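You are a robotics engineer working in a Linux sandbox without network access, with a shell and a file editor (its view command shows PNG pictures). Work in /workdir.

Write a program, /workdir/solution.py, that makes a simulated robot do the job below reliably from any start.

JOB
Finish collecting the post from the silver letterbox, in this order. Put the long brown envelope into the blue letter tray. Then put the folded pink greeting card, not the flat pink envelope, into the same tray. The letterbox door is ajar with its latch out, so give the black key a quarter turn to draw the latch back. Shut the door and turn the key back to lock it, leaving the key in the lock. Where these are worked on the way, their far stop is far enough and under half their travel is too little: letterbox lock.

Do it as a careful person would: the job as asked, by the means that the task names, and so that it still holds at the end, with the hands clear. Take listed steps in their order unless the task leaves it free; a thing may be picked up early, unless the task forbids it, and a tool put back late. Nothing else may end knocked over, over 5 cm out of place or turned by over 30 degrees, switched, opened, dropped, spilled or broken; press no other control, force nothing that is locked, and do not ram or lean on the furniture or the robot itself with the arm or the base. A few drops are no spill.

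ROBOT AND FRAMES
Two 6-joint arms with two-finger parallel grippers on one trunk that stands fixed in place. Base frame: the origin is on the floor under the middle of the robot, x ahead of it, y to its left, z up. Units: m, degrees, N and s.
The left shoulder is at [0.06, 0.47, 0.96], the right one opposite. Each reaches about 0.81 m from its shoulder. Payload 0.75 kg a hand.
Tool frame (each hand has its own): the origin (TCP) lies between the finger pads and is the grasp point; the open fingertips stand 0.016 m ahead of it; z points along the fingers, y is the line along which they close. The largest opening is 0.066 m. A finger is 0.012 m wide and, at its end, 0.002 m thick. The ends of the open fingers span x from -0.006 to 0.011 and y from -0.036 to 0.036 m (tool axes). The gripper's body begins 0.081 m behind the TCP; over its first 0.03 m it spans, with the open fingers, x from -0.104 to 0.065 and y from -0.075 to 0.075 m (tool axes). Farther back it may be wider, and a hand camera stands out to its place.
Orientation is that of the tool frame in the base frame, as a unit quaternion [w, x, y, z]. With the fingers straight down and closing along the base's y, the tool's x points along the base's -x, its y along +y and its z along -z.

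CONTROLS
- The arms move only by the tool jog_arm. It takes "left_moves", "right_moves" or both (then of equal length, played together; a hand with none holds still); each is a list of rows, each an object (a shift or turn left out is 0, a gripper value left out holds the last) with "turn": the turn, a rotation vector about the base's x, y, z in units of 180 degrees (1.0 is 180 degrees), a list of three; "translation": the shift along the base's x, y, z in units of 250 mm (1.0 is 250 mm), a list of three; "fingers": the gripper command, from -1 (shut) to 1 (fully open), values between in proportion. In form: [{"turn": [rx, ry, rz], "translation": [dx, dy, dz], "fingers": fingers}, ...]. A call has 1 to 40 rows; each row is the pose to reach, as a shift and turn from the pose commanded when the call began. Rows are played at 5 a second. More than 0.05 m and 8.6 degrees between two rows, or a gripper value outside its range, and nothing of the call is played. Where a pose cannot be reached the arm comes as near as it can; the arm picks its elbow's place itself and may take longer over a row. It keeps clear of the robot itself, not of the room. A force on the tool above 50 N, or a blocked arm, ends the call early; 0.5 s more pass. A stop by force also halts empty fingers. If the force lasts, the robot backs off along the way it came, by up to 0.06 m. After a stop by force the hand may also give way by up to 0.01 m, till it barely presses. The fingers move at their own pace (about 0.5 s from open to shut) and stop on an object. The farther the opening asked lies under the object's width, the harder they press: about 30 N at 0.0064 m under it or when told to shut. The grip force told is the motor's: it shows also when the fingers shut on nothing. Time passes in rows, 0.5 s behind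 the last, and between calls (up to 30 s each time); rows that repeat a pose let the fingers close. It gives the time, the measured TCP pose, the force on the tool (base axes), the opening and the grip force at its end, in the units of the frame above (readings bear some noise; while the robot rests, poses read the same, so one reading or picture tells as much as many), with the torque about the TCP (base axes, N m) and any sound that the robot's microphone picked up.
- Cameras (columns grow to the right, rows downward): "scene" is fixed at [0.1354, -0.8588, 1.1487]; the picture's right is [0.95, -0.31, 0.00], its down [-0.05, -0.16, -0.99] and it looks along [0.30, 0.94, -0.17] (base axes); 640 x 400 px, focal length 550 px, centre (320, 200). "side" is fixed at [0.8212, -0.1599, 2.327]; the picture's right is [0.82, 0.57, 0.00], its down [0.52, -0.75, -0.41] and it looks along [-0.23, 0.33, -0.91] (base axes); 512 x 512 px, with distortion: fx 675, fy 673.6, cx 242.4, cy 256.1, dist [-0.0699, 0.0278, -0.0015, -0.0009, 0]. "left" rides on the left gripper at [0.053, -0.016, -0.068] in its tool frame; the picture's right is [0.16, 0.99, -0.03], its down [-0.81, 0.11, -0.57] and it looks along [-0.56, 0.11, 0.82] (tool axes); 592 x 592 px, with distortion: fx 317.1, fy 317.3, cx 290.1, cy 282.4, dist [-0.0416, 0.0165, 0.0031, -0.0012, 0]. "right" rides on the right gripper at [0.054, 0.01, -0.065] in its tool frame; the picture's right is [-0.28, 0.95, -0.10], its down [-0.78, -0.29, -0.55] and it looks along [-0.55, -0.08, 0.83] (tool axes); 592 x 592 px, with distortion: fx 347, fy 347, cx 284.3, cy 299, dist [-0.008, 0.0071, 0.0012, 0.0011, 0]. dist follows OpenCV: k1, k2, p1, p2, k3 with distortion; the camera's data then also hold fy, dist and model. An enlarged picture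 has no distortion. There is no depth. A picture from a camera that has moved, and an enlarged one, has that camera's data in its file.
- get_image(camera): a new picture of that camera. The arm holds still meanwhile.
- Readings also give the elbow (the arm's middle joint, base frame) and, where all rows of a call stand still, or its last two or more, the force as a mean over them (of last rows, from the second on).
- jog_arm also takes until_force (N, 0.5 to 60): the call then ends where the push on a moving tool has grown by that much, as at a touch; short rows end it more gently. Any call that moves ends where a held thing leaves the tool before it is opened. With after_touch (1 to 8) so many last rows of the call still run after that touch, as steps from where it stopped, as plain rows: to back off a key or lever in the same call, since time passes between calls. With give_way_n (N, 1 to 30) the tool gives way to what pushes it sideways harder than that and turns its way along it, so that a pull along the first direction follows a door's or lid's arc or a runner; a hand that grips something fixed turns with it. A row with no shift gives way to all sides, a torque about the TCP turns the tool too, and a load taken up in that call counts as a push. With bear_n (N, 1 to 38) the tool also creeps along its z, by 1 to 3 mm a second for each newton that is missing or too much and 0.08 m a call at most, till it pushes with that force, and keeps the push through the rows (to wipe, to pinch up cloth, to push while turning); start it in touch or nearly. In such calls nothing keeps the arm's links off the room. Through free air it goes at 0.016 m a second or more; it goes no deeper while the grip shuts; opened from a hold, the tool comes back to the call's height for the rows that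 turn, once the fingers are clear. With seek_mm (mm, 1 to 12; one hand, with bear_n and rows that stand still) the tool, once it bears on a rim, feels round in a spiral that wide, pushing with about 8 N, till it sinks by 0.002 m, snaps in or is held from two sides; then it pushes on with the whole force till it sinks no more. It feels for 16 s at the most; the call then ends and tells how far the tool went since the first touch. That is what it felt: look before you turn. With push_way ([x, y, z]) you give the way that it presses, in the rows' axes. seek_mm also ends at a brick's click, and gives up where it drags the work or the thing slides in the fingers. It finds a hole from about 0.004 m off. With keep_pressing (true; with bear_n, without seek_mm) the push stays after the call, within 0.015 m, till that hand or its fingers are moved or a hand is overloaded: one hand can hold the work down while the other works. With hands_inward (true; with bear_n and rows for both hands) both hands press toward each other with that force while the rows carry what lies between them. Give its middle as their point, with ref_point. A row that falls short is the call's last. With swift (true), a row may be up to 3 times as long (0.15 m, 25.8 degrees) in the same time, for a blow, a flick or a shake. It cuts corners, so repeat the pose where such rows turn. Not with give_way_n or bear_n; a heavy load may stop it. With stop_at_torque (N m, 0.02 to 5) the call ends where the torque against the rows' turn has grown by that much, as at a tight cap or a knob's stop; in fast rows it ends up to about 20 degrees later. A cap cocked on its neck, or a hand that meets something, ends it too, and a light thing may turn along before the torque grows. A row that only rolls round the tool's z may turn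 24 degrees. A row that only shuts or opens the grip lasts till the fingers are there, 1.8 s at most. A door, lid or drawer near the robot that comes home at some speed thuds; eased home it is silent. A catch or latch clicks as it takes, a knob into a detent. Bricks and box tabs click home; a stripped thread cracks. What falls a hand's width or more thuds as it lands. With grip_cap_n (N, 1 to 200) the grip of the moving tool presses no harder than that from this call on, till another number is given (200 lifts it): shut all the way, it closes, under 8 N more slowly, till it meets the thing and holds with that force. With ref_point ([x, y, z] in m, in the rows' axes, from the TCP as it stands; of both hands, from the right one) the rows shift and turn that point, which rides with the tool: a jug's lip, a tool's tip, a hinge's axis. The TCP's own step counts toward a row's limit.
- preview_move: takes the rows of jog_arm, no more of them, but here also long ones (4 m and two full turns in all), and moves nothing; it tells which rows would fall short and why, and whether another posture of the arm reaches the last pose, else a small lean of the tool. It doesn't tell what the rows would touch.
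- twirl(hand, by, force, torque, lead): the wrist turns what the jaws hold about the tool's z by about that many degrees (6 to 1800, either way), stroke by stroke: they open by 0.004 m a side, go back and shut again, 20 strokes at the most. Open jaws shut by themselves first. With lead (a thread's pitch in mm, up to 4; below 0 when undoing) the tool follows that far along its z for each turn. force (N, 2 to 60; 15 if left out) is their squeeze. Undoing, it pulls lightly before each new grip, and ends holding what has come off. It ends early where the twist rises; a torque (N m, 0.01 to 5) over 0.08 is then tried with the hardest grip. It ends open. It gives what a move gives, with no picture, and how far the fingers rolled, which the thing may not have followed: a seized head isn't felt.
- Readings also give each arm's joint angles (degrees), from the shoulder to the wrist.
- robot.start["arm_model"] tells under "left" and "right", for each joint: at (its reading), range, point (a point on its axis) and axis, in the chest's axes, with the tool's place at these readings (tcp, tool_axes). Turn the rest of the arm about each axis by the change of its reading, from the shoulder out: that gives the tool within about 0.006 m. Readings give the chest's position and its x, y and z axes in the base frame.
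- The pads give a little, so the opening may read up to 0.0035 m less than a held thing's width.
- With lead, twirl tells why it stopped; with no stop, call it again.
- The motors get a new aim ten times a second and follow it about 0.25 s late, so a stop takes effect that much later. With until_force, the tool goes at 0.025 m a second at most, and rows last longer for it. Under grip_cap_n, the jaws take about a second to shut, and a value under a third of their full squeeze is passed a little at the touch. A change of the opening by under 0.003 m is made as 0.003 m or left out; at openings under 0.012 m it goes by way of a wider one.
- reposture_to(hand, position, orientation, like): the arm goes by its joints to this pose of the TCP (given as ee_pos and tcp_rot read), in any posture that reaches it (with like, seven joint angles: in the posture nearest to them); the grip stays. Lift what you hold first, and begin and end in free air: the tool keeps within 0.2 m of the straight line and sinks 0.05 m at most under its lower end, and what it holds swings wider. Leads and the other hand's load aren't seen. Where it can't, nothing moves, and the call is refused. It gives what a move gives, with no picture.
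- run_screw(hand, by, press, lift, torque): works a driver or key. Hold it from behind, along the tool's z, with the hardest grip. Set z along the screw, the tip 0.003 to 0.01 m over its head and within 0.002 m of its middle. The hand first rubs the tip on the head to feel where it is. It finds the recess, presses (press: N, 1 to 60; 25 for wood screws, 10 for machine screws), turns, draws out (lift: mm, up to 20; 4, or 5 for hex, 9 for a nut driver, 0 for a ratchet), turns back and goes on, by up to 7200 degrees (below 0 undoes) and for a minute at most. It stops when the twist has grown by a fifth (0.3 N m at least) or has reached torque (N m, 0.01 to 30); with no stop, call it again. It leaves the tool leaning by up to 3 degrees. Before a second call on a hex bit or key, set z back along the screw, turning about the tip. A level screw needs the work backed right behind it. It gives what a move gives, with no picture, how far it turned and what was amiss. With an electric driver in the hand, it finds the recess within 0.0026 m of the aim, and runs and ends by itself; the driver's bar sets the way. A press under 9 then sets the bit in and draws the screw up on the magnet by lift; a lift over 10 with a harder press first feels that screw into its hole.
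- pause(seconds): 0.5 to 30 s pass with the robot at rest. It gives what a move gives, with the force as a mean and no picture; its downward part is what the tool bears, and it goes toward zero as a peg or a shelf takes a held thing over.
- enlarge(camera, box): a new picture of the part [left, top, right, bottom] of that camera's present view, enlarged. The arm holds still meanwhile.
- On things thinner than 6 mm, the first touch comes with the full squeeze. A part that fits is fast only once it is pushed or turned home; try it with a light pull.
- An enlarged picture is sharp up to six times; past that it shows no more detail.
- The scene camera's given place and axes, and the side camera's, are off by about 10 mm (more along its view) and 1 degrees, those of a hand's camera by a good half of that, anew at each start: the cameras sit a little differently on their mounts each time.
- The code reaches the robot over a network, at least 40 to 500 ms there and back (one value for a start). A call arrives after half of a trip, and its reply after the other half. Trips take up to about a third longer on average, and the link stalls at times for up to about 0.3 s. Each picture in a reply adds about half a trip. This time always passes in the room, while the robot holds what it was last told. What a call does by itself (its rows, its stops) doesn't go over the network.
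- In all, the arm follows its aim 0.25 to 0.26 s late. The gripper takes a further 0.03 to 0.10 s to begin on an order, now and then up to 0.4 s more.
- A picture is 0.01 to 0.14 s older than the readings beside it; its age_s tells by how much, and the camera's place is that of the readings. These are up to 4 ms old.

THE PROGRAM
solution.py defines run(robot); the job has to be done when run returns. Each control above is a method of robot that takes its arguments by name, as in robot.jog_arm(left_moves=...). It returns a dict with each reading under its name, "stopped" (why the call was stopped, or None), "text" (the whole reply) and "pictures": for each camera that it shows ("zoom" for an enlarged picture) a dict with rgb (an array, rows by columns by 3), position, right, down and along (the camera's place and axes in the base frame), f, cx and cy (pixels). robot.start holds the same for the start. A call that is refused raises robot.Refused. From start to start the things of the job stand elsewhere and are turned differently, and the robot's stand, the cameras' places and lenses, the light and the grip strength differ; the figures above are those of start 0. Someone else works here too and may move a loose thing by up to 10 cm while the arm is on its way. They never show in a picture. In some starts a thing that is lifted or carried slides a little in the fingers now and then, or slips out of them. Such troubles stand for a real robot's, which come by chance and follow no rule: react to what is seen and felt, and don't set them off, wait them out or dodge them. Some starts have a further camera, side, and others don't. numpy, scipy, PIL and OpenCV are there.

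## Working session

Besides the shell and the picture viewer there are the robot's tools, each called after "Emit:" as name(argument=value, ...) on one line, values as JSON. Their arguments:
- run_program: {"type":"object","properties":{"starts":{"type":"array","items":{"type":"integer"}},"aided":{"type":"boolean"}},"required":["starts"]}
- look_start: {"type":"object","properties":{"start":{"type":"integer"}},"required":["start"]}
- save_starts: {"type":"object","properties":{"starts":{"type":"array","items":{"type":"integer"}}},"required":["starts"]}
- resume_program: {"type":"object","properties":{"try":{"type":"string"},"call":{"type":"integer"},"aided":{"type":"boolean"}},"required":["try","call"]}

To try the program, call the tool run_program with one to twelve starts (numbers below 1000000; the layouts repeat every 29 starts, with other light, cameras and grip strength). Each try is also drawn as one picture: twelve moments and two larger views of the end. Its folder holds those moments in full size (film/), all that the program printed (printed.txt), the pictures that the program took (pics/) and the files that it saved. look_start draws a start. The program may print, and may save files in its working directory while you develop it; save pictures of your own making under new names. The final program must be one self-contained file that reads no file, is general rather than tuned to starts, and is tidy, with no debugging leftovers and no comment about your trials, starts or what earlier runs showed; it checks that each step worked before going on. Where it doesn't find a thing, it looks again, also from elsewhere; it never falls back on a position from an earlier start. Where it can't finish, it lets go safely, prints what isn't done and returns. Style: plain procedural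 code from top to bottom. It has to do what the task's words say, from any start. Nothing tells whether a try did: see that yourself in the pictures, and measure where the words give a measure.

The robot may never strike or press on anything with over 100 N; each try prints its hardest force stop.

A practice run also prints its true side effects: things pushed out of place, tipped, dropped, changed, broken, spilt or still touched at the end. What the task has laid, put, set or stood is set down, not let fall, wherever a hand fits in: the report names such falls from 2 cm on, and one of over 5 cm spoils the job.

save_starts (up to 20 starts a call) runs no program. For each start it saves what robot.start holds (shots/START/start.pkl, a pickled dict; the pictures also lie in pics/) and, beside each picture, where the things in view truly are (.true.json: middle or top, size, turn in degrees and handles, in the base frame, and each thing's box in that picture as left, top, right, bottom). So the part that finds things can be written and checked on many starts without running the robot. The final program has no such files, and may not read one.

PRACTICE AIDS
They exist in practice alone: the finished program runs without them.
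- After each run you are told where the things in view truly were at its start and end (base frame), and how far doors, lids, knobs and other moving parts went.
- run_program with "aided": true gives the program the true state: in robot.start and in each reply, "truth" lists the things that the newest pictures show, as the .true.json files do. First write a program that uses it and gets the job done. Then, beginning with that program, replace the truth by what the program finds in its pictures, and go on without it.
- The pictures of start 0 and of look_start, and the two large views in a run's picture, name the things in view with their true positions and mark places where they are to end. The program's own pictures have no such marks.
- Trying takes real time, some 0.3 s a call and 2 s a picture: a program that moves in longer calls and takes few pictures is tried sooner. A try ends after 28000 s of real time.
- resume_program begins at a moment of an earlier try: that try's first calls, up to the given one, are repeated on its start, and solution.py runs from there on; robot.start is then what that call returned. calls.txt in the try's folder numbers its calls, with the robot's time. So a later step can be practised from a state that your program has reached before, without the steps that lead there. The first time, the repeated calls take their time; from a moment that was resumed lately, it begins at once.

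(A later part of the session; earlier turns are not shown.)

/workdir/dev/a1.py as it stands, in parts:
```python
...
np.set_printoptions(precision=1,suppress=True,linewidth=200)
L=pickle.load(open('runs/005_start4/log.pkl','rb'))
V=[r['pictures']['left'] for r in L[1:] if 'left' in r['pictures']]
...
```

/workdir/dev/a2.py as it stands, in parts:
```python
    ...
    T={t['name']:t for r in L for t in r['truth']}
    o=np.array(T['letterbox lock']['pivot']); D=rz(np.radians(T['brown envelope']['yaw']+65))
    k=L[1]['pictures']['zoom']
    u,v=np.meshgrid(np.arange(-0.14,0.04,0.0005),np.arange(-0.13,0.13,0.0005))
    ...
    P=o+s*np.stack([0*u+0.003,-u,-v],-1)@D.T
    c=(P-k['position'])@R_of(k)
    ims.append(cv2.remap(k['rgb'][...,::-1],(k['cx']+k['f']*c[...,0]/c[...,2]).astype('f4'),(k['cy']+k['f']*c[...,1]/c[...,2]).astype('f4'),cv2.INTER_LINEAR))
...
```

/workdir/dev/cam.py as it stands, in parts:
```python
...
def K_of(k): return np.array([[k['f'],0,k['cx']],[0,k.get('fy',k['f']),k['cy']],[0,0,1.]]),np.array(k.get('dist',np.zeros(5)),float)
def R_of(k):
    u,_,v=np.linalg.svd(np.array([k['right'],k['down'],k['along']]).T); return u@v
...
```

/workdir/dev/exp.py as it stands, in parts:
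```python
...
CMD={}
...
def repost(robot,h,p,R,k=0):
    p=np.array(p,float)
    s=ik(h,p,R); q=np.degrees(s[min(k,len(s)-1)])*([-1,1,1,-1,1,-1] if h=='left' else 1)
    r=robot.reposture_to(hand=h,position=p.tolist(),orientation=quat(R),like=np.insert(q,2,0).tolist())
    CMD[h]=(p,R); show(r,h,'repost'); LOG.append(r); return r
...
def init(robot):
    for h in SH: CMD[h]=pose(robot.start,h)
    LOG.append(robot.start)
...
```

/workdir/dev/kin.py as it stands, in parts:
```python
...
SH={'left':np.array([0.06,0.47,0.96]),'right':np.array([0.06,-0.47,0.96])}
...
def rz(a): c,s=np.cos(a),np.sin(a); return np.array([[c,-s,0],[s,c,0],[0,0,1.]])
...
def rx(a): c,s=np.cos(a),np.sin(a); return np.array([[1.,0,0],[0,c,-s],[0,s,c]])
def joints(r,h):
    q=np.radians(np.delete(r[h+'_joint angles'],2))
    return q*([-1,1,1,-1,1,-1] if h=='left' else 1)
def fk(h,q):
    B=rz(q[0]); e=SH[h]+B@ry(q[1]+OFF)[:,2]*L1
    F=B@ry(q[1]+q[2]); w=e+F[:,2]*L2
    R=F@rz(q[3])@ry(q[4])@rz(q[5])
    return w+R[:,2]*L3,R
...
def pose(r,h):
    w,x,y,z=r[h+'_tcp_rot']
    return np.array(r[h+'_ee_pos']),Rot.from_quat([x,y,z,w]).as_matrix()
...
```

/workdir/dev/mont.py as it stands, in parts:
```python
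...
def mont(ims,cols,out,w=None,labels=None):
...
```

View /workdir/tmp/a.png

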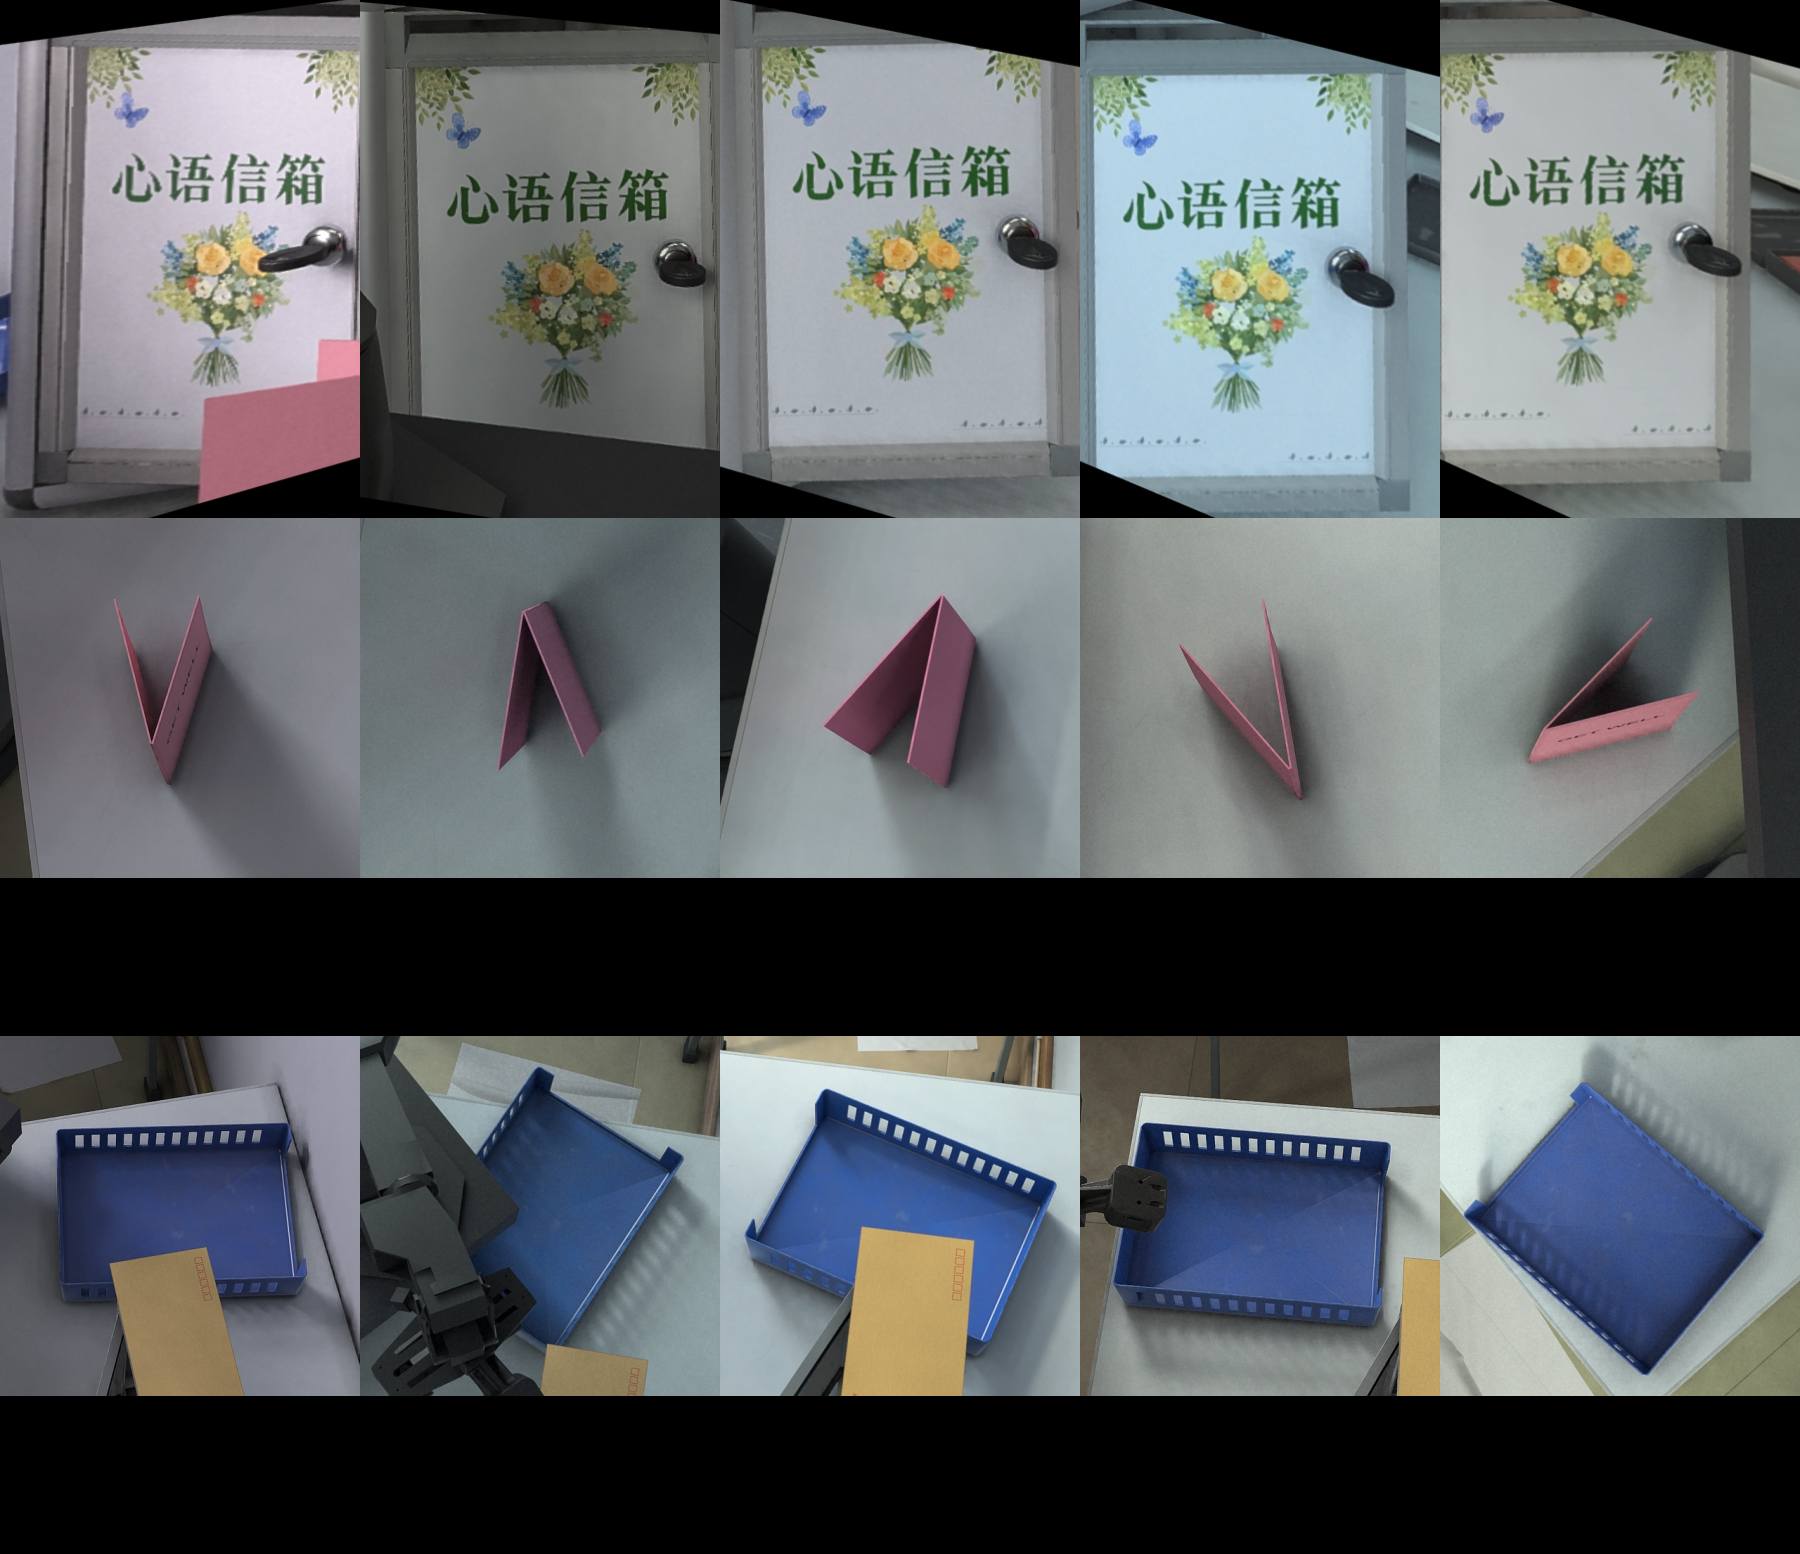

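```bash
cd /workdir
cat > dev/a3.py <<'E'
import sys,glob; sys.path.insert(0,'dev')
from kin import *; from cam import *; from mont import mont
import pickle
from scipy.optimize import least_squares
np.set_printoptions(precision=1,suppress=True,linewidth=200)
V=[]
def add(L,k,sig):
    T={t['name']:t for r in L for t in r['truth']}
    o=np.array(T['letterbox lock']['pivot']); ax=T['letterbox lock']['axis']; D=rz(np.arctan2(ax[1],ax[0])); s=T['in tray']['size'][1]/0.3305
    V.append(dict(k=k,p=(k['position']-o)@D/s,R=D.T@R_of(k),sig=sig))
for d in ('17','0','16','18','6'):
    L=pickle.load(open(f'runs/006_start{d}/log.pkl','rb')); add(L,L[1]['pictures']['zoom'],0.012)
L=pickle.load(open('runs/005_start4/log.pkl','rb'))
H=[r['pictures']['left'] for r in L[1:] if 'left' in r['pictures']]; Z=[r['pictures']['zoom'] for r in L[1:] if 'zoom' in r['pictures']]
for k in (H[0],H[1],H[5],H[10],H[11],Z[0],Z[1]): add(L,k,0.1)
sift=cv2.SIFT_create(contrastThreshold=0.02)
def rect(v,res=0.0004,x=0):
    u,w=np.meshgrid(np.arange(-0.14,0.05,res),np.arange(-0.13,0.135,res))
    c=(np.stack([0*u+x,-u,-w],-1)-v['p'])@v['R']; K,d=K_of(v['k'])
    uv=cv2.projectPoints(c.reshape(-1,3),np.zeros(3),np.zeros(3),K,d)[0].reshape(*u.shape,2).astype('f4')
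    return cv2.remap(v['k']['rgb'][...,::-1],uv,None,cv2.INTER_CUBIC)
p0=[(v['p'].copy(),v['R'].copy()) for v in V]
x=np.zeros(6*len(V))
for it in range(2):
    F=[]
    for v in V:
        kp,de=sift.detectAndCompute(rect(v)[...,0],None); pt=(np.array([p.pt for p in kp])-0.25)*0.0004+[-0.14,-0.13]
        c=(np.c_[0*pt[:,0],-pt]-v['p'])@v['R']; F.append((pt,de,c/c[:,2:]))
    M=[]
    for i in range(len(V)):
        for j in range(i):
            m=[a for a,b in cv2.BFMatcher().knnMatch(F[i][1],F[j][1],k=2) if a.distance<0.75*b.distance]
            a=np.array([x.queryIdx for x in m]);b=np.array([x.trainIdx for x in m])
            pt=F[i][0][a]; ok=(pt[:,0]>-0.11)&(pt[:,0]<0.005)&(np.abs(pt[:,1])<0.08)&(np.hypot(*pt.T)>0.02);a=a[ok];b=b[ok]
            if len(a)<15: continue
            _,ok=cv2.findHomography(F[i][0][a],F[j][0][b],cv2.RANSAC,0.0004); ok=ok.ravel()>0
            if ok.sum()>14: M.append((i,j,F[i][2][a[ok]][:120],F[j][2][b[ok]][:120]))
    def poses(x): return [(p0[i][0]+x[6*i:6*i+3],Rot.from_rotvec(x[6*i+3:6*i+6]).as_matrix()@p0[i][1]) for i in range(len(V))]
    def hit(C,a): d=a@C[1].T; return (C[0]-d*(C[0][0]/d[:,:1]))[:,1:]
    def res(x):
        C=poses(x)
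        return np.concatenate([x/np.repeat([v['sig'] for v in V],6)]+[((hit(C[i],a)-hit(C[j],b))/0.0003*0.03/np.sqrt(hit(C[0],F[0][2]).var(0).sum())).ravel() for i,j,a,b in M])
    x=least_squares(res,x).x
    for v,(p,R) in zip(V,poses(x)): v['p'],v['R']=p,R
for i in range(len(V)): print(i,x[6*i:6*i+3]*1000,np.degrees(x[6*i+3:6*i+6]),V[i]['p']*1000)
pickle.dump(V,open('tmp/doorviews.pkl','wb'))
ims=[]
for i in (0,3,6,9):
    im=rect(V[i])
    for u in range(0,475,25): im[:,u]=im[:,u]*0.7
    for u in range(0,660,25): im[u]=im[u]*0.7
    im[:,350]=(0,0,255);im[325]=(0,0,255); ims.append(im)
mont(ims,4,'tmp/a.png')
E
python3 dev/a3.py
```

```text
0 [-6.2  0.   0.3] [ 0.6  0.2 -0.1] [-1070.8   541.1   574.8]
1 [-5.5  7.2 -1.5] [-1.1 -1.   0.6] [-766.9 -894.6  322.7]
2 [ 7.5 -4.9 -3.3] [ 0.6 -0.1  0.3] [-1204.    290.3   449.6]
3 [ 2.2  3.9 -0. ] [-0.3 -0.3 -1.1] [-766.7  523.6  488.1]
4 [-7.8 -3.9  4.7] [-0.2  0.5 -0.3] [-975.7  774.9  519.2]
5 [-15.7 -22.2   0.2] [ 2.2 -0.8 -1.5] [-168.8  -67.8  164.4]
6 [-17.2 -23.3  -1.5] [ 1.8 -0.7 -2.1] [-166.7  -66.4    9.7]
7 [-17.  -23.3  -1.6] [ 1.9 -0.8 -2. ] [-164.4  -67.6   30.3]
8 [-16.9 -23.6  -1.4] [ 2.  -0.8 -1.9] [-130.2  -68.9   11.7]
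9 [-16.6 -23.8  -1.5] [ 2.  -0.8 -1.8] [-111.   -70.3   11.5]
10 [-17.1 -23.2  -1.6] [ 1.8 -0.7 -2.1] [-166.6  -66.3    9.6]
11 [-16.6 -24.   -1.4] [ 2.  -0.8 -1.8] [-110.9  -70.4   11.6]
```

View /workdir/tmp/a.png

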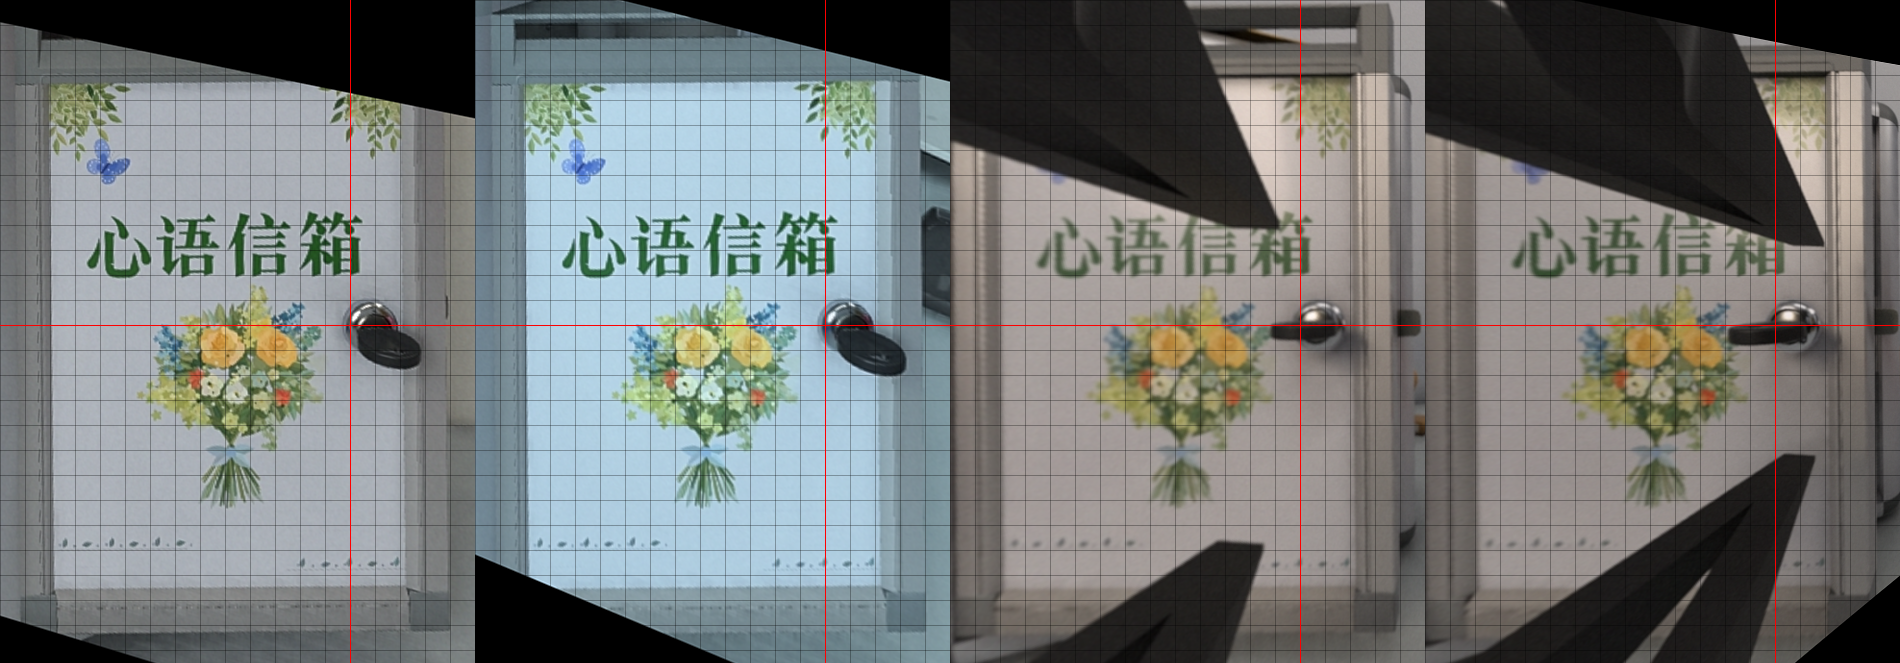

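```bash
cd /workdir
cat > dev/a4.py <<'E'
import sys,glob; sys.path.insert(0,'dev')
from kin import *; from cam import *; from mont import mont
import pickle
V=pickle.load(open('tmp/doorviews.pkl','rb'))
res=0.0005
# template cell (r,c) centre: y=0.1245-0.003c, z=0.093-0.003r
y,z=np.meshgrid(0.126-res*(np.arange(45*6)+0.5),0.0945-res*(np.arange(57*6)+0.5))
P=np.stack([0*y,y,z],-1)@rx(np.radians(-0.4)).T+[0,-0.0078,-0.0006]
inks=[]
for i,v in enumerate(V[:5]):
    c=(P-v['p'])@v['R']; K,d=K_of(v['k'])
    uv=(c[...,:2]/c[...,2:]*K[0,0]+K[:2,2]).astype('f4')
    b=cv2.remap(v['k']['rgb'].min(2).astype('f4')*0+v['k']['rgb'][...,2].astype('f4'),uv,None,cv2.INTER_LINEAR,borderValue=np.nan)
    bad=np.isnan(b)|((y<0.016)&(np.abs(z+0.005)<0.02))
    if i==1: bad|=((z<-0.04)&(y<0.075))|((y<0.04)&(np.abs(z+0.005)<0.012))
    if i==2: bad|=z<-0.07
    b0=np.where(bad,0,b).astype('f4')
    w=cv2.GaussianBlur(cv2.morphologyEx(cv2.GaussianBlur(b0,(0,0),1.5),cv2.MORPH_CLOSE,np.ones((131,131))),(0,0),15)
    inks.append(np.where(bad,np.nan,1-b/w))
ink=np.nan_to_num(np.nanmedian(inks,0))
t=cv2.resize(cv2.GaussianBlur(ink,(0,0),1.0),(45,57),interpolation=cv2.INTER_AREA)
t=np.clip((t-0.04)/0.72,0,1); t[t<0.07]=0
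ch=' .:-=+*#%@'
txt='\n'.join('|'+''.join(ch[int(round(a*9))] for a in r)+'|' for r in t)
open('tmp/print.txt','w').write(txt); print(txt)
E
python3 dev/a4.py 2>/dev/null
cat > dev/a5.py <<'E'
import sys,glob; sys.path.insert(0,'dev')
from kin import *; from cam import *; from mont import mont
import pickle
from scipy.optimize import least_squares
from scipy.ndimage import map_coordinates
from scipy.sparse import lil_matrix
np.set_printoptions(precision=1,suppress=True,linewidth=200)
V=[]
for i in range(40):
    d=pickle.load(open(f'shots/{i}/start.pkl','rb'))
    for h in SH:
        k=d['pictures'][h]; p,R=pose(d,h)
        V.append(dict(k=k,p=(k['position']-p)@R,R=R.T@R_of(k),g=np.log(cv2.GaussianBlur(k['rgb'].max(2).astype('f4'),(0,0),0.8)+15),x=np.zeros(6)))
def verts(m,side):
    x0,x1,t0,xa,xb,c,t1,xc,xd=m[side*9:side*9+9]; s=2*side-1
    return np.array([[x,s*y,z] for z,xs,y in ((.016,(x0,x1),.033),(.016,(x0,x1),.033+t0),(-.02,(xa,xb),.033+c),(-.02,(xc,xd),.033+t1)) for x in xs])
def proj(v,x,P):
    K,d=K_of(v['k']); c=(P-v['p']-x[:3])@(Rot.from_rotvec(x[3:]).as_matrix()@v['R'])
    return cv2.projectPoints(c,np.zeros(3),np.zeros(3),K,d)[0].reshape(-1,2)
def samples(v,m):
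    out=[]
    for side in (0,1):
        uv=proj(v,v['x'],verts(m,side)); h=cv2.convexHull(uv.astype('f4'),returnPoints=False).ravel(); c=uv.mean(0)
        for a,b in zip(h,np.roll(h,-1)):
            if a>3 and b>3: continue
            e=uv[b]-uv[a]; l=np.hypot(*e); n=np.array([e[1],-e[0]])/l; n*=np.sign(n@(uv[a]-c))
            for t in np.linspace(.15,.85,int(min(8,l/3))): out.append((a+8*side,b+8*side,t,*n))
    return np.array(out)
def pts(m,S):
    W=np.r_[verts(m,0),verts(m,1)]; return W[S[:,0].astype(int)]*(1-S[:,2:3])+W[S[:,1].astype(int)]*S[:,2:3]
def search(v,m,reach):
    S=samples(v,m); uv=proj(v,v['x'],pts(m,S)); n=S[:,3:]; o=np.arange(-reach,reach+.1,.25)
    q=uv[:,None]+o[:,None]*n[:,None]; f=lambda q:map_coordinates(v['g'],[q[...,1],q[...,0]],order=1,mode='nearest')
    g=f(q+n[:,None])-f(q-n[:,None]); j=g.argmax(1); ok=g.max(1)>0.15
    v['S']=S[ok]; v['q']=q[np.arange(len(j)),j][ok]
def r1(v,x,m): return np.r_[((proj(v,x,pts(m,v['S']))-v['q'])*v['S'][:,3:]).sum(1),x/([.004]*3+[.008]*3)*0.4]
m=np.array([-.004,.004,.002,-.012,.012,0,.01,-.012,.012]*2)
for reach in (40,25,12,6,3,3):
    for v in V:
        search(v,m,reach); s=least_squares(lambda x:r1(v,x,m),v['x'],loss='soft_l1',x_scale=0.003); v['x']=s.x; v['e']=(np.abs(s.fun[:-6])<max(1,reach/3)).sum()
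    G=sorted(V,key=lambda v:-v['e'])[:60]
    sp=lil_matrix((sum(len(v['S'])+6 for v in G),18+6*len(G))); sp[:,:18]=1; a=0
    for i,v in enumerate(G): sp[a:a+len(v['S'])+6,18+6*i:24+6*i]=1; a+=len(v['S'])+6
    s=least_squares(lambda y:np.concatenate([r1(v,y[18+6*i:24+6*i],y[:18]) for i,v in enumerate(G)]),np.r_[m,np.ravel([v['x'] for v in G])],jac_sparsity=sp,loss='soft_l1',x_scale=0.003,max_nfev=25)
    m=s.x[:18]; X=s.x[18:].reshape(-1,6)
    for v,x in zip(G,X): v['x']=x
    print(reach,m*1000,np.median(np.abs(s.fun)).round(2),X.mean(0)*1000,X.std(0)*1000)
ims=[]
for v in V[8:16]:
    im=v['k']['rgb'][...,::-1].copy()
    for u in proj(v,v['x'],pts(m,samples(v,m))): cv2.circle(im,tuple(np.round(u).astype(int)),1,(0,255,0),-1)
    ims.append(im[170:470,60:530])
mont(ims,4,'tmp/a.png')
print(np.array([v['p'] for v in V]).min(0)*1000,np.array([v['p'] for v in V]).max(0)*1000)
E
python3 dev/a5.py
```

```text
|+++*+#+*.                            .:-++==+|
|++++++=*                             :*+=+===|
|=++==+:=.                            ::==*+=+|
|=+=+==:--                            =---=-==|
|-==+-::                                .:.=--|
|:.:=. =                                +  :-=|
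|=:-.  .                                :  -: |
|=  -                                      .- |
|   :  .                                   -  |
|      ....                                   |
|      :..                                    |
|                                             |
|                                             |
|                                             |
|                                             |
|                                             |
|        .     .     -   := .=    .* .=- .    |
|        +.    :*.:#::   =+  %:-  -*+=#+==    |
|      .:=*    .* -%-:   #:::::-. =.#:::#     |
|      :#.-    == -*=*  .@:.::--   ++.-:=:    |
|     --#   +  -*:++=*= :%:.::--  :%*=%:++    |
|     *-#  .=+ -* :..:   #:.:.::  :@#-%-++    |
|    =*:#  +-* -#-#.:%   #:++ =*  =#+%@-*+    |
|    ...%--%:  -#.%.:%   #:++.=*  .+= #:++    |
|       =**=    . =..:   = :: :.   -: =.-:    |
|                                             |
|                          ::                 |
|                          --.                |
|                     ...::--    .            |
|                   .:--=+-==: ...            |
|                 -=--=+**+++=--:             |
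|              .  :===-=*#++*+=-.: :.         |
|              .::-=*+**=**+++*+=:--:         |
|              ::=-++=##+=+++*#*=-=:          |
|              .:=-=++#**-*#**#*+--           |
|             ::-=*##+**++*+**+++=-           |
|             .--=#%#*=+*+*+**#***:           |
|             .=:*#%*-  +-:=-==+++=.          |
|            ..+=*##=: .-:+-:=++==-           |
|            :-=-++*=:.-. =*+-*=++-.          |
|           :-===++=+=== .-+-=##++-:.         |
|            :.-+*++**#*--*+-=*#+-.:.         |
|             :.:=+===%#*###++**=-            |
|             :   +==+%+=*%##-=-.             |
|                 :.:-#*=+**+-.               |
|                      *%=+-:-.               |
|                      .+    -.               |
|                     ..:   .-.               |
|                       .                     |
|                     .-*:                    |
|                    -=#*++.                  |
|                   .-+**===                  |
|                    -=*+=-=                  |
|                   .-:+=---                  |
|                   ..:=-...                  |
|                      .                      |
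|                                             |
40 [ -1.8   7.5   3.3 -12.7  12.    1.4  11.  -12.   15.6  -1.7   6.9   4.2 -12.   12.    1.4  11.6 -12.   15.5] 0.45 [-2.6 -1.  -2.7 -0.4 52.7 -6.9] [ 3.2  7.9  6.7 41.9 34.5 58.4]
25 [ -1.9   7.9   2.  -14.4  12.    3.1  16.1 -12.   15.4  -1.6   7.9   2.3 -14.   12.    3.3  15.6 -12.   16. ] 0.23 [ 0.2 -0.2  0.3  3.2  6.6 -1.4] [4.1 2.9 5.9 8.7 8.1 8.3]
12 [ -2.3   7.5   1.6 -14.5  12.    3.1  16.5 -12.   15.1  -2.2   7.6   1.7 -14.3  12.    3.2  16.3 -12.   15.3] 0.19 [ 0.  -0.5  0.5  1.6  1.5 -1.1] [4.3 3.1 5.6 6.7 6.2 7. ]
6 [ -2.4   7.5   1.5 -14.5  12.    3.1  16.7 -12.   15.   -2.3   7.5   1.6 -14.4  12.    3.2  16.6 -12.   15.1] 0.18 [ 0.  -0.4  0.3  0.7 -0.  -0.7] [4.4 3.2 5.9 6.6 5.8 6.5]
3 [ -2.6   7.3   1.5 -14.8  12.    3.1  16.7 -12.   14.7  -2.6   7.2   1.6 -14.7  12.    3.2  16.5 -12.   14.8] 0.2 [-0.  -0.5  0.2  0.9 -0.3  0.1] [4.4 3.3 5.9 6.4 5.7 6.5]
3 [ -2.6   7.3   1.5 -14.8  12.    3.2  16.7 -12.   14.7  -2.6   7.2   1.6 -14.6  12.    3.2  16.5 -12.   14.9] 0.22 [-0.  -0.6  0.1  0.6 -0.3 -0.1] [4.5 3.2 5.9 6.3 5.7 6.4]
[ 41.5 -21.7 -68.7] [ 57.9  21.9 -61.6]
```

View /workdir/tmp/a.png

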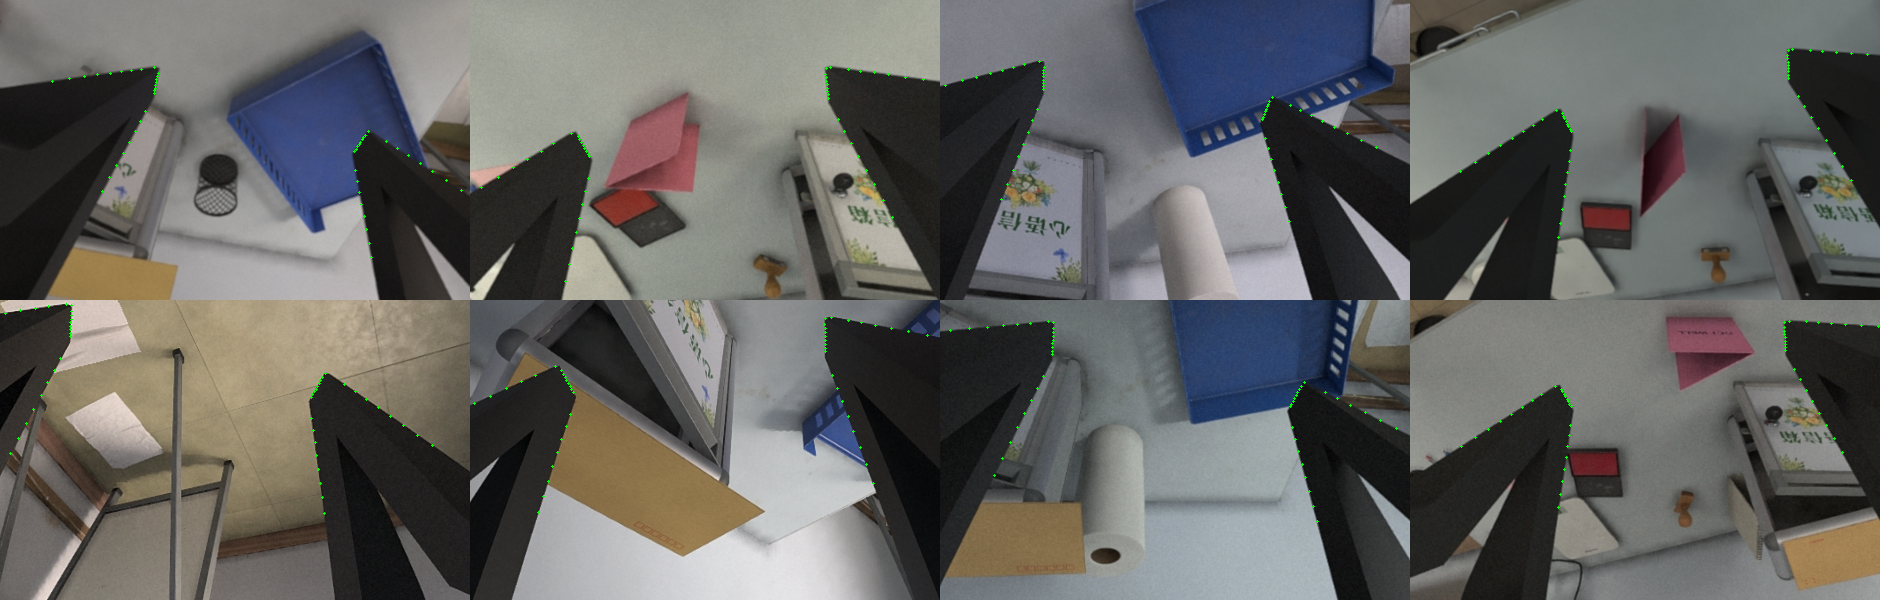

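```bash
cd /workdir
cat > dev/a6.py <<'E'
import sys,glob; sys.path.insert(0,'dev')
from kin import *; from cam import *; from mont import mont
import pickle
def rect(k,P):
    K,d=K_of(k); c=(P-k['position'])@R_of(k)
    uv=cv2.projectPoints(c.reshape(-1,3),np.zeros(3),np.zeros(3),K,d)[0].reshape(*P.shape[:2],2).astype('f4')
    return cv2.remap(k['rgb'][...,::-1],uv,None,cv2.INTER_LINEAR)
ims=[]
for i in (3,2,20,22,16,4):
    d=pickle.load(open(f'shots/{i}/start.pkl','rb'))
    for c in (('scene','side') if i in (3,2) else ('scene',) if i!=4 else ('side',)):
        k=d['pictures'][c]; im=(255*(k['rgb'][...,::-1]/255.)**0.6).astype('u1').copy(); K,di=K_of(k)
        B=np.array([[x,y,z] for x in (-0.2,0.17) for y in (-0.58,0.58) for z in (0.785,0.833)])
        def pr(P): return cv2.projectPoints((np.array(P,float)-k['position'])@R_of(k),np.zeros(3),np.zeros(3),K,di)[0].reshape(-1,2).clip(-5000,5000).astype('i4')
        for a in range(8):
            for b in (1,2,4):
                if not a&b: cv2.polylines(im,[pr(np.linspace(B[a],B[a|b],20))],False,(0,255,0))
        cv2.polylines(im,[pr([[-0.12,0,0.83],[-0.12,0,1.45]])],False,(0,0,255))
        ims.append(im[:400])
mont(ims,3,'tmp/a.png')
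E
python3 dev/a6.py
```

```text
(no output)
```

View /workdir/tmp/a.png

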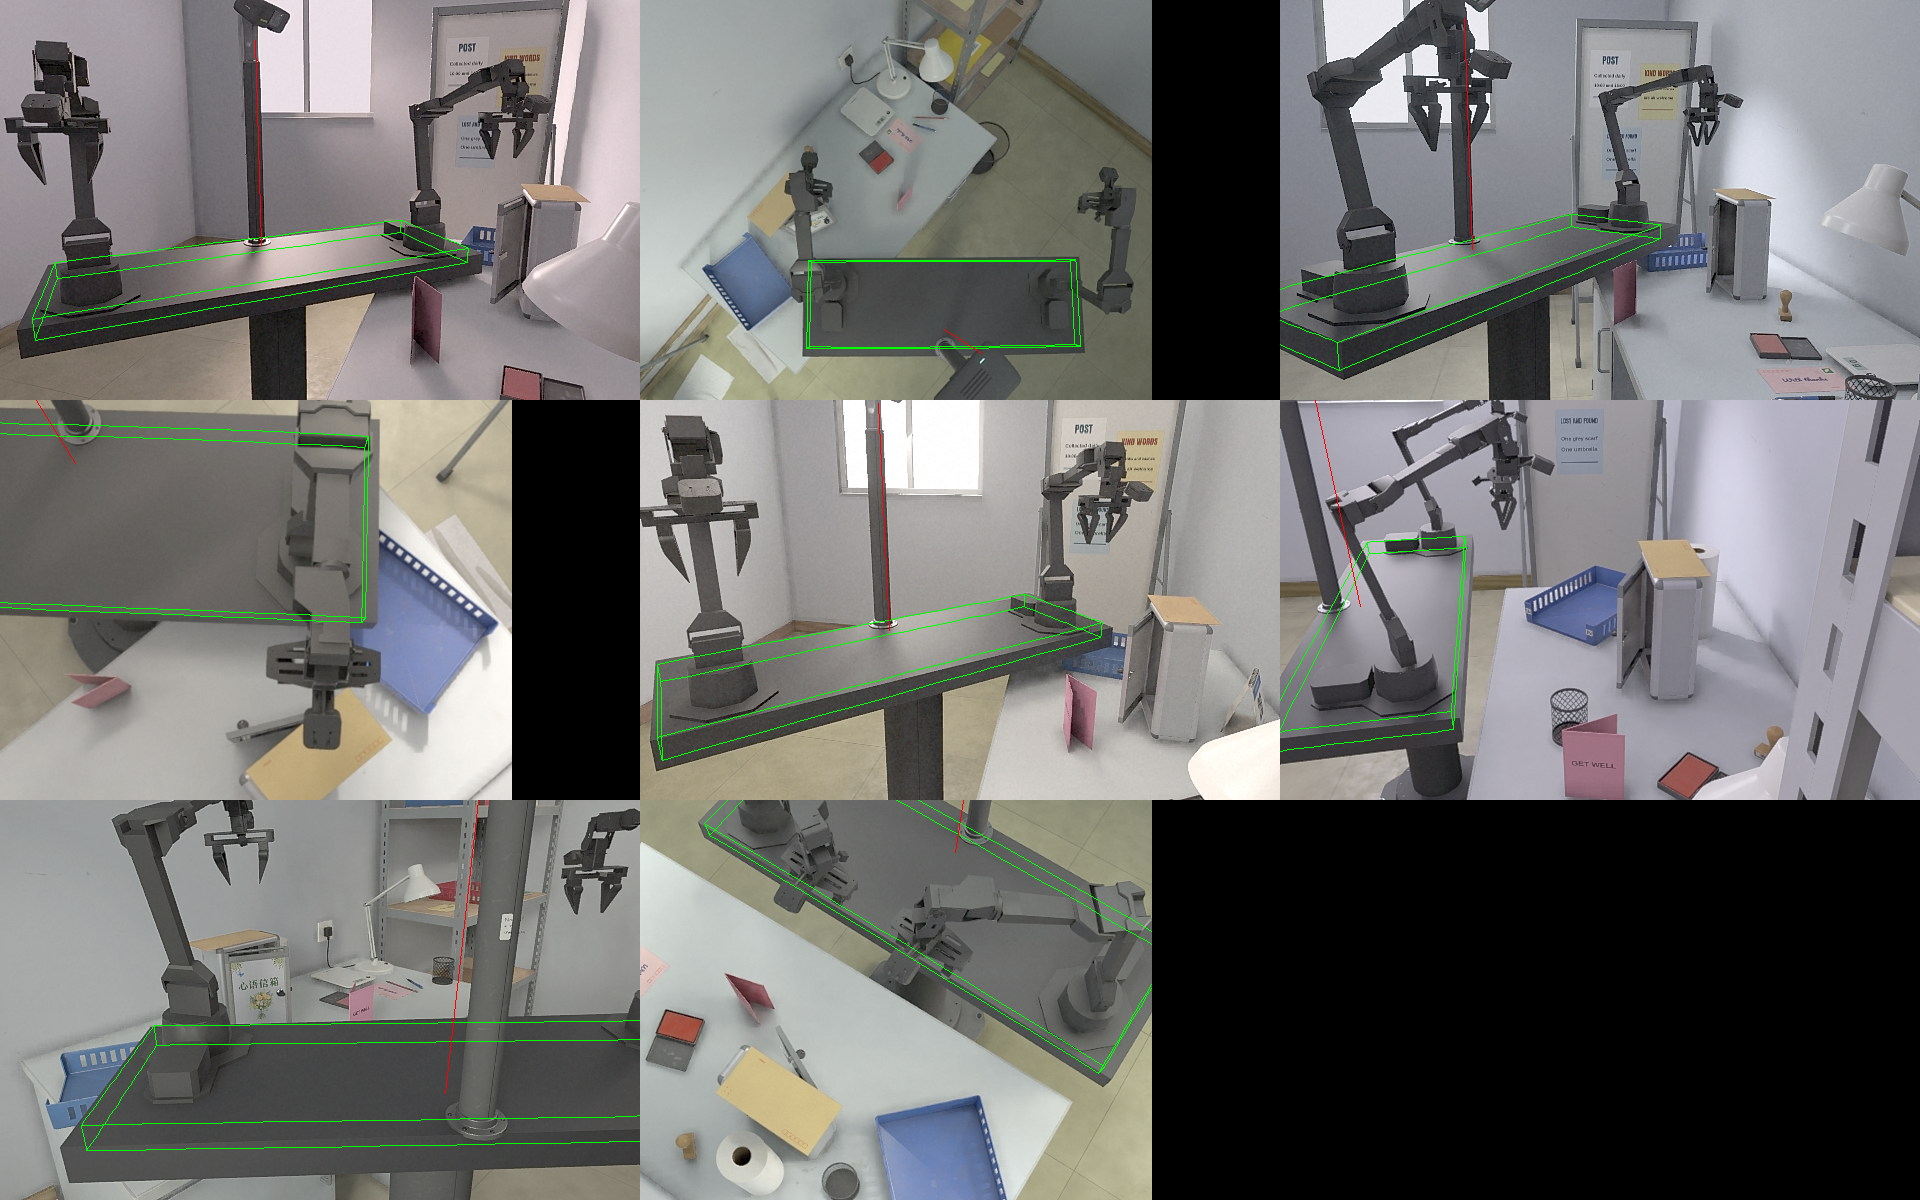

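```bash
cd /workdir
cat > dev/e5.py <<'E'
def jmove(robot,h,q0,q1):
    p0,R0=CMD[h]; n=int(np.ceil(max(np.abs(np.degrees(q1-q0)).sum()/7,np.abs(np.degrees(q1-q0))[:3].sum()/3.2)))
    rows=[]
    for i in range(1,n+1):
        p,R=fk(h,q0+(q1-q0)*i/n); rows.append({'turn':(Rot.from_matrix(R@R0.T).as_rotvec()/np.pi).tolist(),'translation':((p-p0)/.25).tolist()})
    r=robot.jog_arm(**{h+'_moves':rows}); CMD[h]=(p,R); return r
def run(robot):
    init(robot); rng=np.random.default_rng(1); D=[]
    for h in ('left','right'):
        q=np.radians([0,-15,100,0,60,0.]); repost(robot,h,*fk(h,q))
        for i in range(45):
            while True:
                q1=q+np.radians(rng.uniform(5,22,6))*rng.choice([-1,1],6); p,R=fk(h,q1)
                if np.all(np.degrees(q1)>[-25,-45,30,-90,15,-90]) and np.all(np.degrees(q1)<[25,35,140,90,110,90]) and 1.4>p[2]>1.12 and np.hypot(*(p-SH[h])[:2])<0.72 and p[0]>0.2: break
            r=jmove(robot,h,q,q1); D.append((h,q1,q1-q,joints(r,h),r['stopped'])); q=q1
    pickle.dump(D,open('d.pkl','wb'))
E
cat dev/kin.py dev/exp.py dev/e5.py > solution.py
```

```text
(no output)
```

Emit:
run_program(starts=[4,8,9,12], aided=true)

```text
start 4: the program ran to its end; ended at 310 s after 92 calls; force stops 0; side effects: none; picture: runs/007_start4/film.png
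truly, at the start (base frame, m): brown envelope middle [0.651, 0.073, 0.984], turned -88.0 degrees; in tray middle [0.555, 0.415, 0.731], turned 137.0 degrees; greeting card middle [0.47, -0.213, 0.772], turned 74.0 degrees; letterbox lock middle [0.544, -0.013, 0.838], turned to 0.0 degrees (shut 0.0, open 90.0); letterbox door middle [0.563, 0.05, 0.833], turned to 25.0 degrees (shut 0.0, open 112.0); black key middle [0.533, 0.001, 0.838], turned -23.0 degrees
truly, at the end (base frame, m): brown envelope middle [0.651, 0.073, 0.984], turned -88.0 degrees; in tray middle [0.555, 0.415, 0.731], turned 137.0 degrees; greeting card middle [0.47, -0.213, 0.772], turned 74.0 degrees; letterbox lock middle [0.544, -0.013, 0.838], turned to 0.0 degrees (shut 0.0, open 90.0); letterbox door middle [0.563, 0.05, 0.833], turned to 25.0 degrees (shut 0.0, open 112.0); letterbox middle [0.642, 0.044, 0.842], turned -88.0 degrees
truly, parts that move: letterbox lock turns from 0 (shut) to 90 (open) degrees: 0 at the start, 0 to 0 on the way, 0 at the end; letterbox door turns from 0 (shut) to 112 (open) degrees: 25 at the start, 25 to 25 on the way, 25 at the end
repost t 1.8 err mm [  3.8  -2.2 -12.6] deg [-0.1  2.1  0.1] F [15.9, -1.0, 7.2] T [-0.09, 0.45, 0.04] w 0.0661 0.0 q [ -0. -13. 100.   0.  60.  -0.] None []
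repost t 157.9 err mm [  4.    1.2 -11.3] deg [0.  2.3 0. ] F [12.9, 0.5, 6.6] T [-0.04, 0.44, -0.01] w 0.0661 0.1 q [  0. -13.  99.  -0.  61.   0.] None []

start 8: the program ran to its end; ended at 293 s after 92 calls; force stops 0; side effects: none; picture: runs/007_start8/film.png
truly, at the start (base frame, m): brown envelope middle [0.627, 0.026, 0.953], turned -89.0 degrees; in tray middle [0.432, 0.325, 0.71], turned 92.0 degrees; greeting card middle [0.384, -0.348, 0.749], turned -126.0 degrees; letterbox lock middle [0.523, -0.055, 0.813], turned to 0.0 degrees (shut 0.0, open 90.0); letterbox door middle [0.542, 0.005, 0.808], turned to 25.0 degrees (shut 0.0, open 112.0); black key middle [0.512, -0.042, 0.813], turned -24.0 degrees; letterbox middle [0.618, -0.001, 0.816], turned -89.0 degrees
truly, at the end (base frame, m): brown envelope middle [0.627, 0.026, 0.953], turned -89.0 degrees; in tray middle [0.432, 0.325, 0.71], turned 92.0 degrees; greeting card middle [0.384, -0.348, 0.749], turned -126.0 degrees; letterbox door middle [0.542, 0.005, 0.808], turned to 25.0 degrees (shut 0.0, open 112.0)
truly, parts that move: letterbox lock turns from 0 (shut) to 90 (open) degrees: 0 at the start, 0 to 0 on the way, 0 at the end; letterbox door turns from 0 (shut) to 112 (open) degrees: 25 at the start, 25 to 25 on the way, 25 at the end
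repost t 1.8 err mm [  3.7  -2.5 -11.2] deg [-0.1  2.   0.2] F [14.2, -0.8, 6.7] T [-0.12, 0.3, 0.04] w 0.066 0.1 q [ -0. -13. 100.   0.  61.  -1.] None []
repost t 149.6 err mm [  3.4   1.4 -12. ] deg [0.2 2.3 0.2] F [13.0, 1.1, 7.5] T [-0.05, 0.45, 0.03] w 0.066 0.1 q [  0. -13. 100.   0.  61.   0.] None []

start 9: the program ran to its end; ended at 315 s after 92 calls; force stops 0; side effects: none; picture: runs/007_start9/film.png
truly, at the start (base frame, m): brown envelope middle [0.626, 0.03, 0.943], turned -90.0 degrees; in tray middle [0.419, 0.305, 0.701], turned -82.0 degrees; greeting card middle [0.412, -0.146, 0.74], turned -32.0 degrees; letterbox lock middle [0.521, -0.048, 0.804], turned to 0.0 degrees (shut 0.0, open 90.0); letterbox door middle [0.542, 0.011, 0.799], turned to 25.0 degrees (shut 0.0, open 112.0); black key middle [0.511, -0.035, 0.803], turned -25.0 degrees; letterbox middle [0.617, 0.004, 0.806], turned -90.0 degrees
truly, at the end (base frame, m): brown envelope middle [0.626, 0.03, 0.943], turned -90.0 degrees; in tray middle [0.419, 0.305, 0.701], turned -82.0 degrees; greeting card middle [0.412, -0.146, 0.74], turned -32.0 degrees; letterbox lock middle [0.521, -0.048, 0.804], turned to 0.0 degrees (shut 0.0, open 90.0); letterbox door middle [0.542, 0.011, 0.799], turned to 25.0 degrees (shut 0.0, open 112.0)
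truly, parts that move: letterbox lock turns from 0 (shut) to 90 (open) degrees: 0 at the start, 0 to 0 on the way, 0 at the end; letterbox door turns from 0 (shut) to 112 (open) degrees: 25 at the start, 25 to 25 on the way, 25 at the end
repost t 1.9 err mm [  4.4  -1.4 -12.4] deg [-0.2  2.1 -0.1] F [15.1, -0.8, 7.1] T [0.09, 0.28, 0.04] w 0.0661 0.0 q [ -0. -13. 100.  -0.  60.  -0.] None []
repost t 160.3 err mm [  3.6   1.9 -11.6] deg [ 0.   2.  -0.1] F [14.3, -0.1, 8.5] T [0.09, 0.37, -0.02] w 0.0661 0.1 q [  0. -13. 100.  -0.  60.   0.] None []

start 12: the program ran to its end; ended at 298 s after 92 calls; force stops 0; side effects: none; picture: runs/007_start12/film.png
truly, at the start (base frame, m): brown envelope middle [0.62, 0.007, 0.933], turned -96.0 degrees; in tray middle [0.55, 0.315, 0.693], turned -94.0 degrees; greeting card middle [0.499, -0.248, 0.732], turned 95.0 degrees; letterbox lock middle [0.509, -0.059, 0.795], turned to 0.0 degrees (shut 0.0, open 90.0); letterbox door middle [0.535, -0.003, 0.79], turned to 25.0 degrees (shut 0.0, open 112.0); black key middle [0.5, -0.045, 0.795], turned -31.0 degrees
truly, at the end (base frame, m): brown envelope middle [0.62, 0.007, 0.933], turned -96.0 degrees; in tray middle [0.55, 0.315, 0.693], turned -94.0 degrees; greeting card middle [0.499, -0.248, 0.732], turned 95.0 degrees; letterbox lock middle [0.509, -0.059, 0.795], turned to 0.0 degrees (shut 0.0, open 90.0); letterbox door middle [0.535, -0.003, 0.79], turned to 25.0 degrees (shut 0.0, open 112.0); ring binder middle [0.598, -0.925, 1.326], turned -96.0 degrees
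truly, parts that move: letterbox lock turns from 0 (shut) to 90 (open) degrees: 0 at the start, 0 to 0 on the way, 0 at the end; letterbox door turns from 0 (shut) to 112 (open) degrees: 25 at the start, 25 to 25 on the way, 25 at the end
repost t 2.0 err mm [  3.6  -1.3 -12.6] deg [-0.1  2.4 -0. ] F [13.7, -1.3, 6.2] T [0.07, 0.49, 0.04] w 0.0661 0.0 q [ -0. -13. 100.  -0.  61.  -0.] None []
repost t 151.8 err mm [  4.1   1.2 -12.3] deg [-0.1  2.1 -0. ] F [16.2, 1.3, 8.8] T [-0.05, 0.4, -0.03] w 0.0661 0.1 q [  0. -13. 100.  -0.  60.   0.] None []
```

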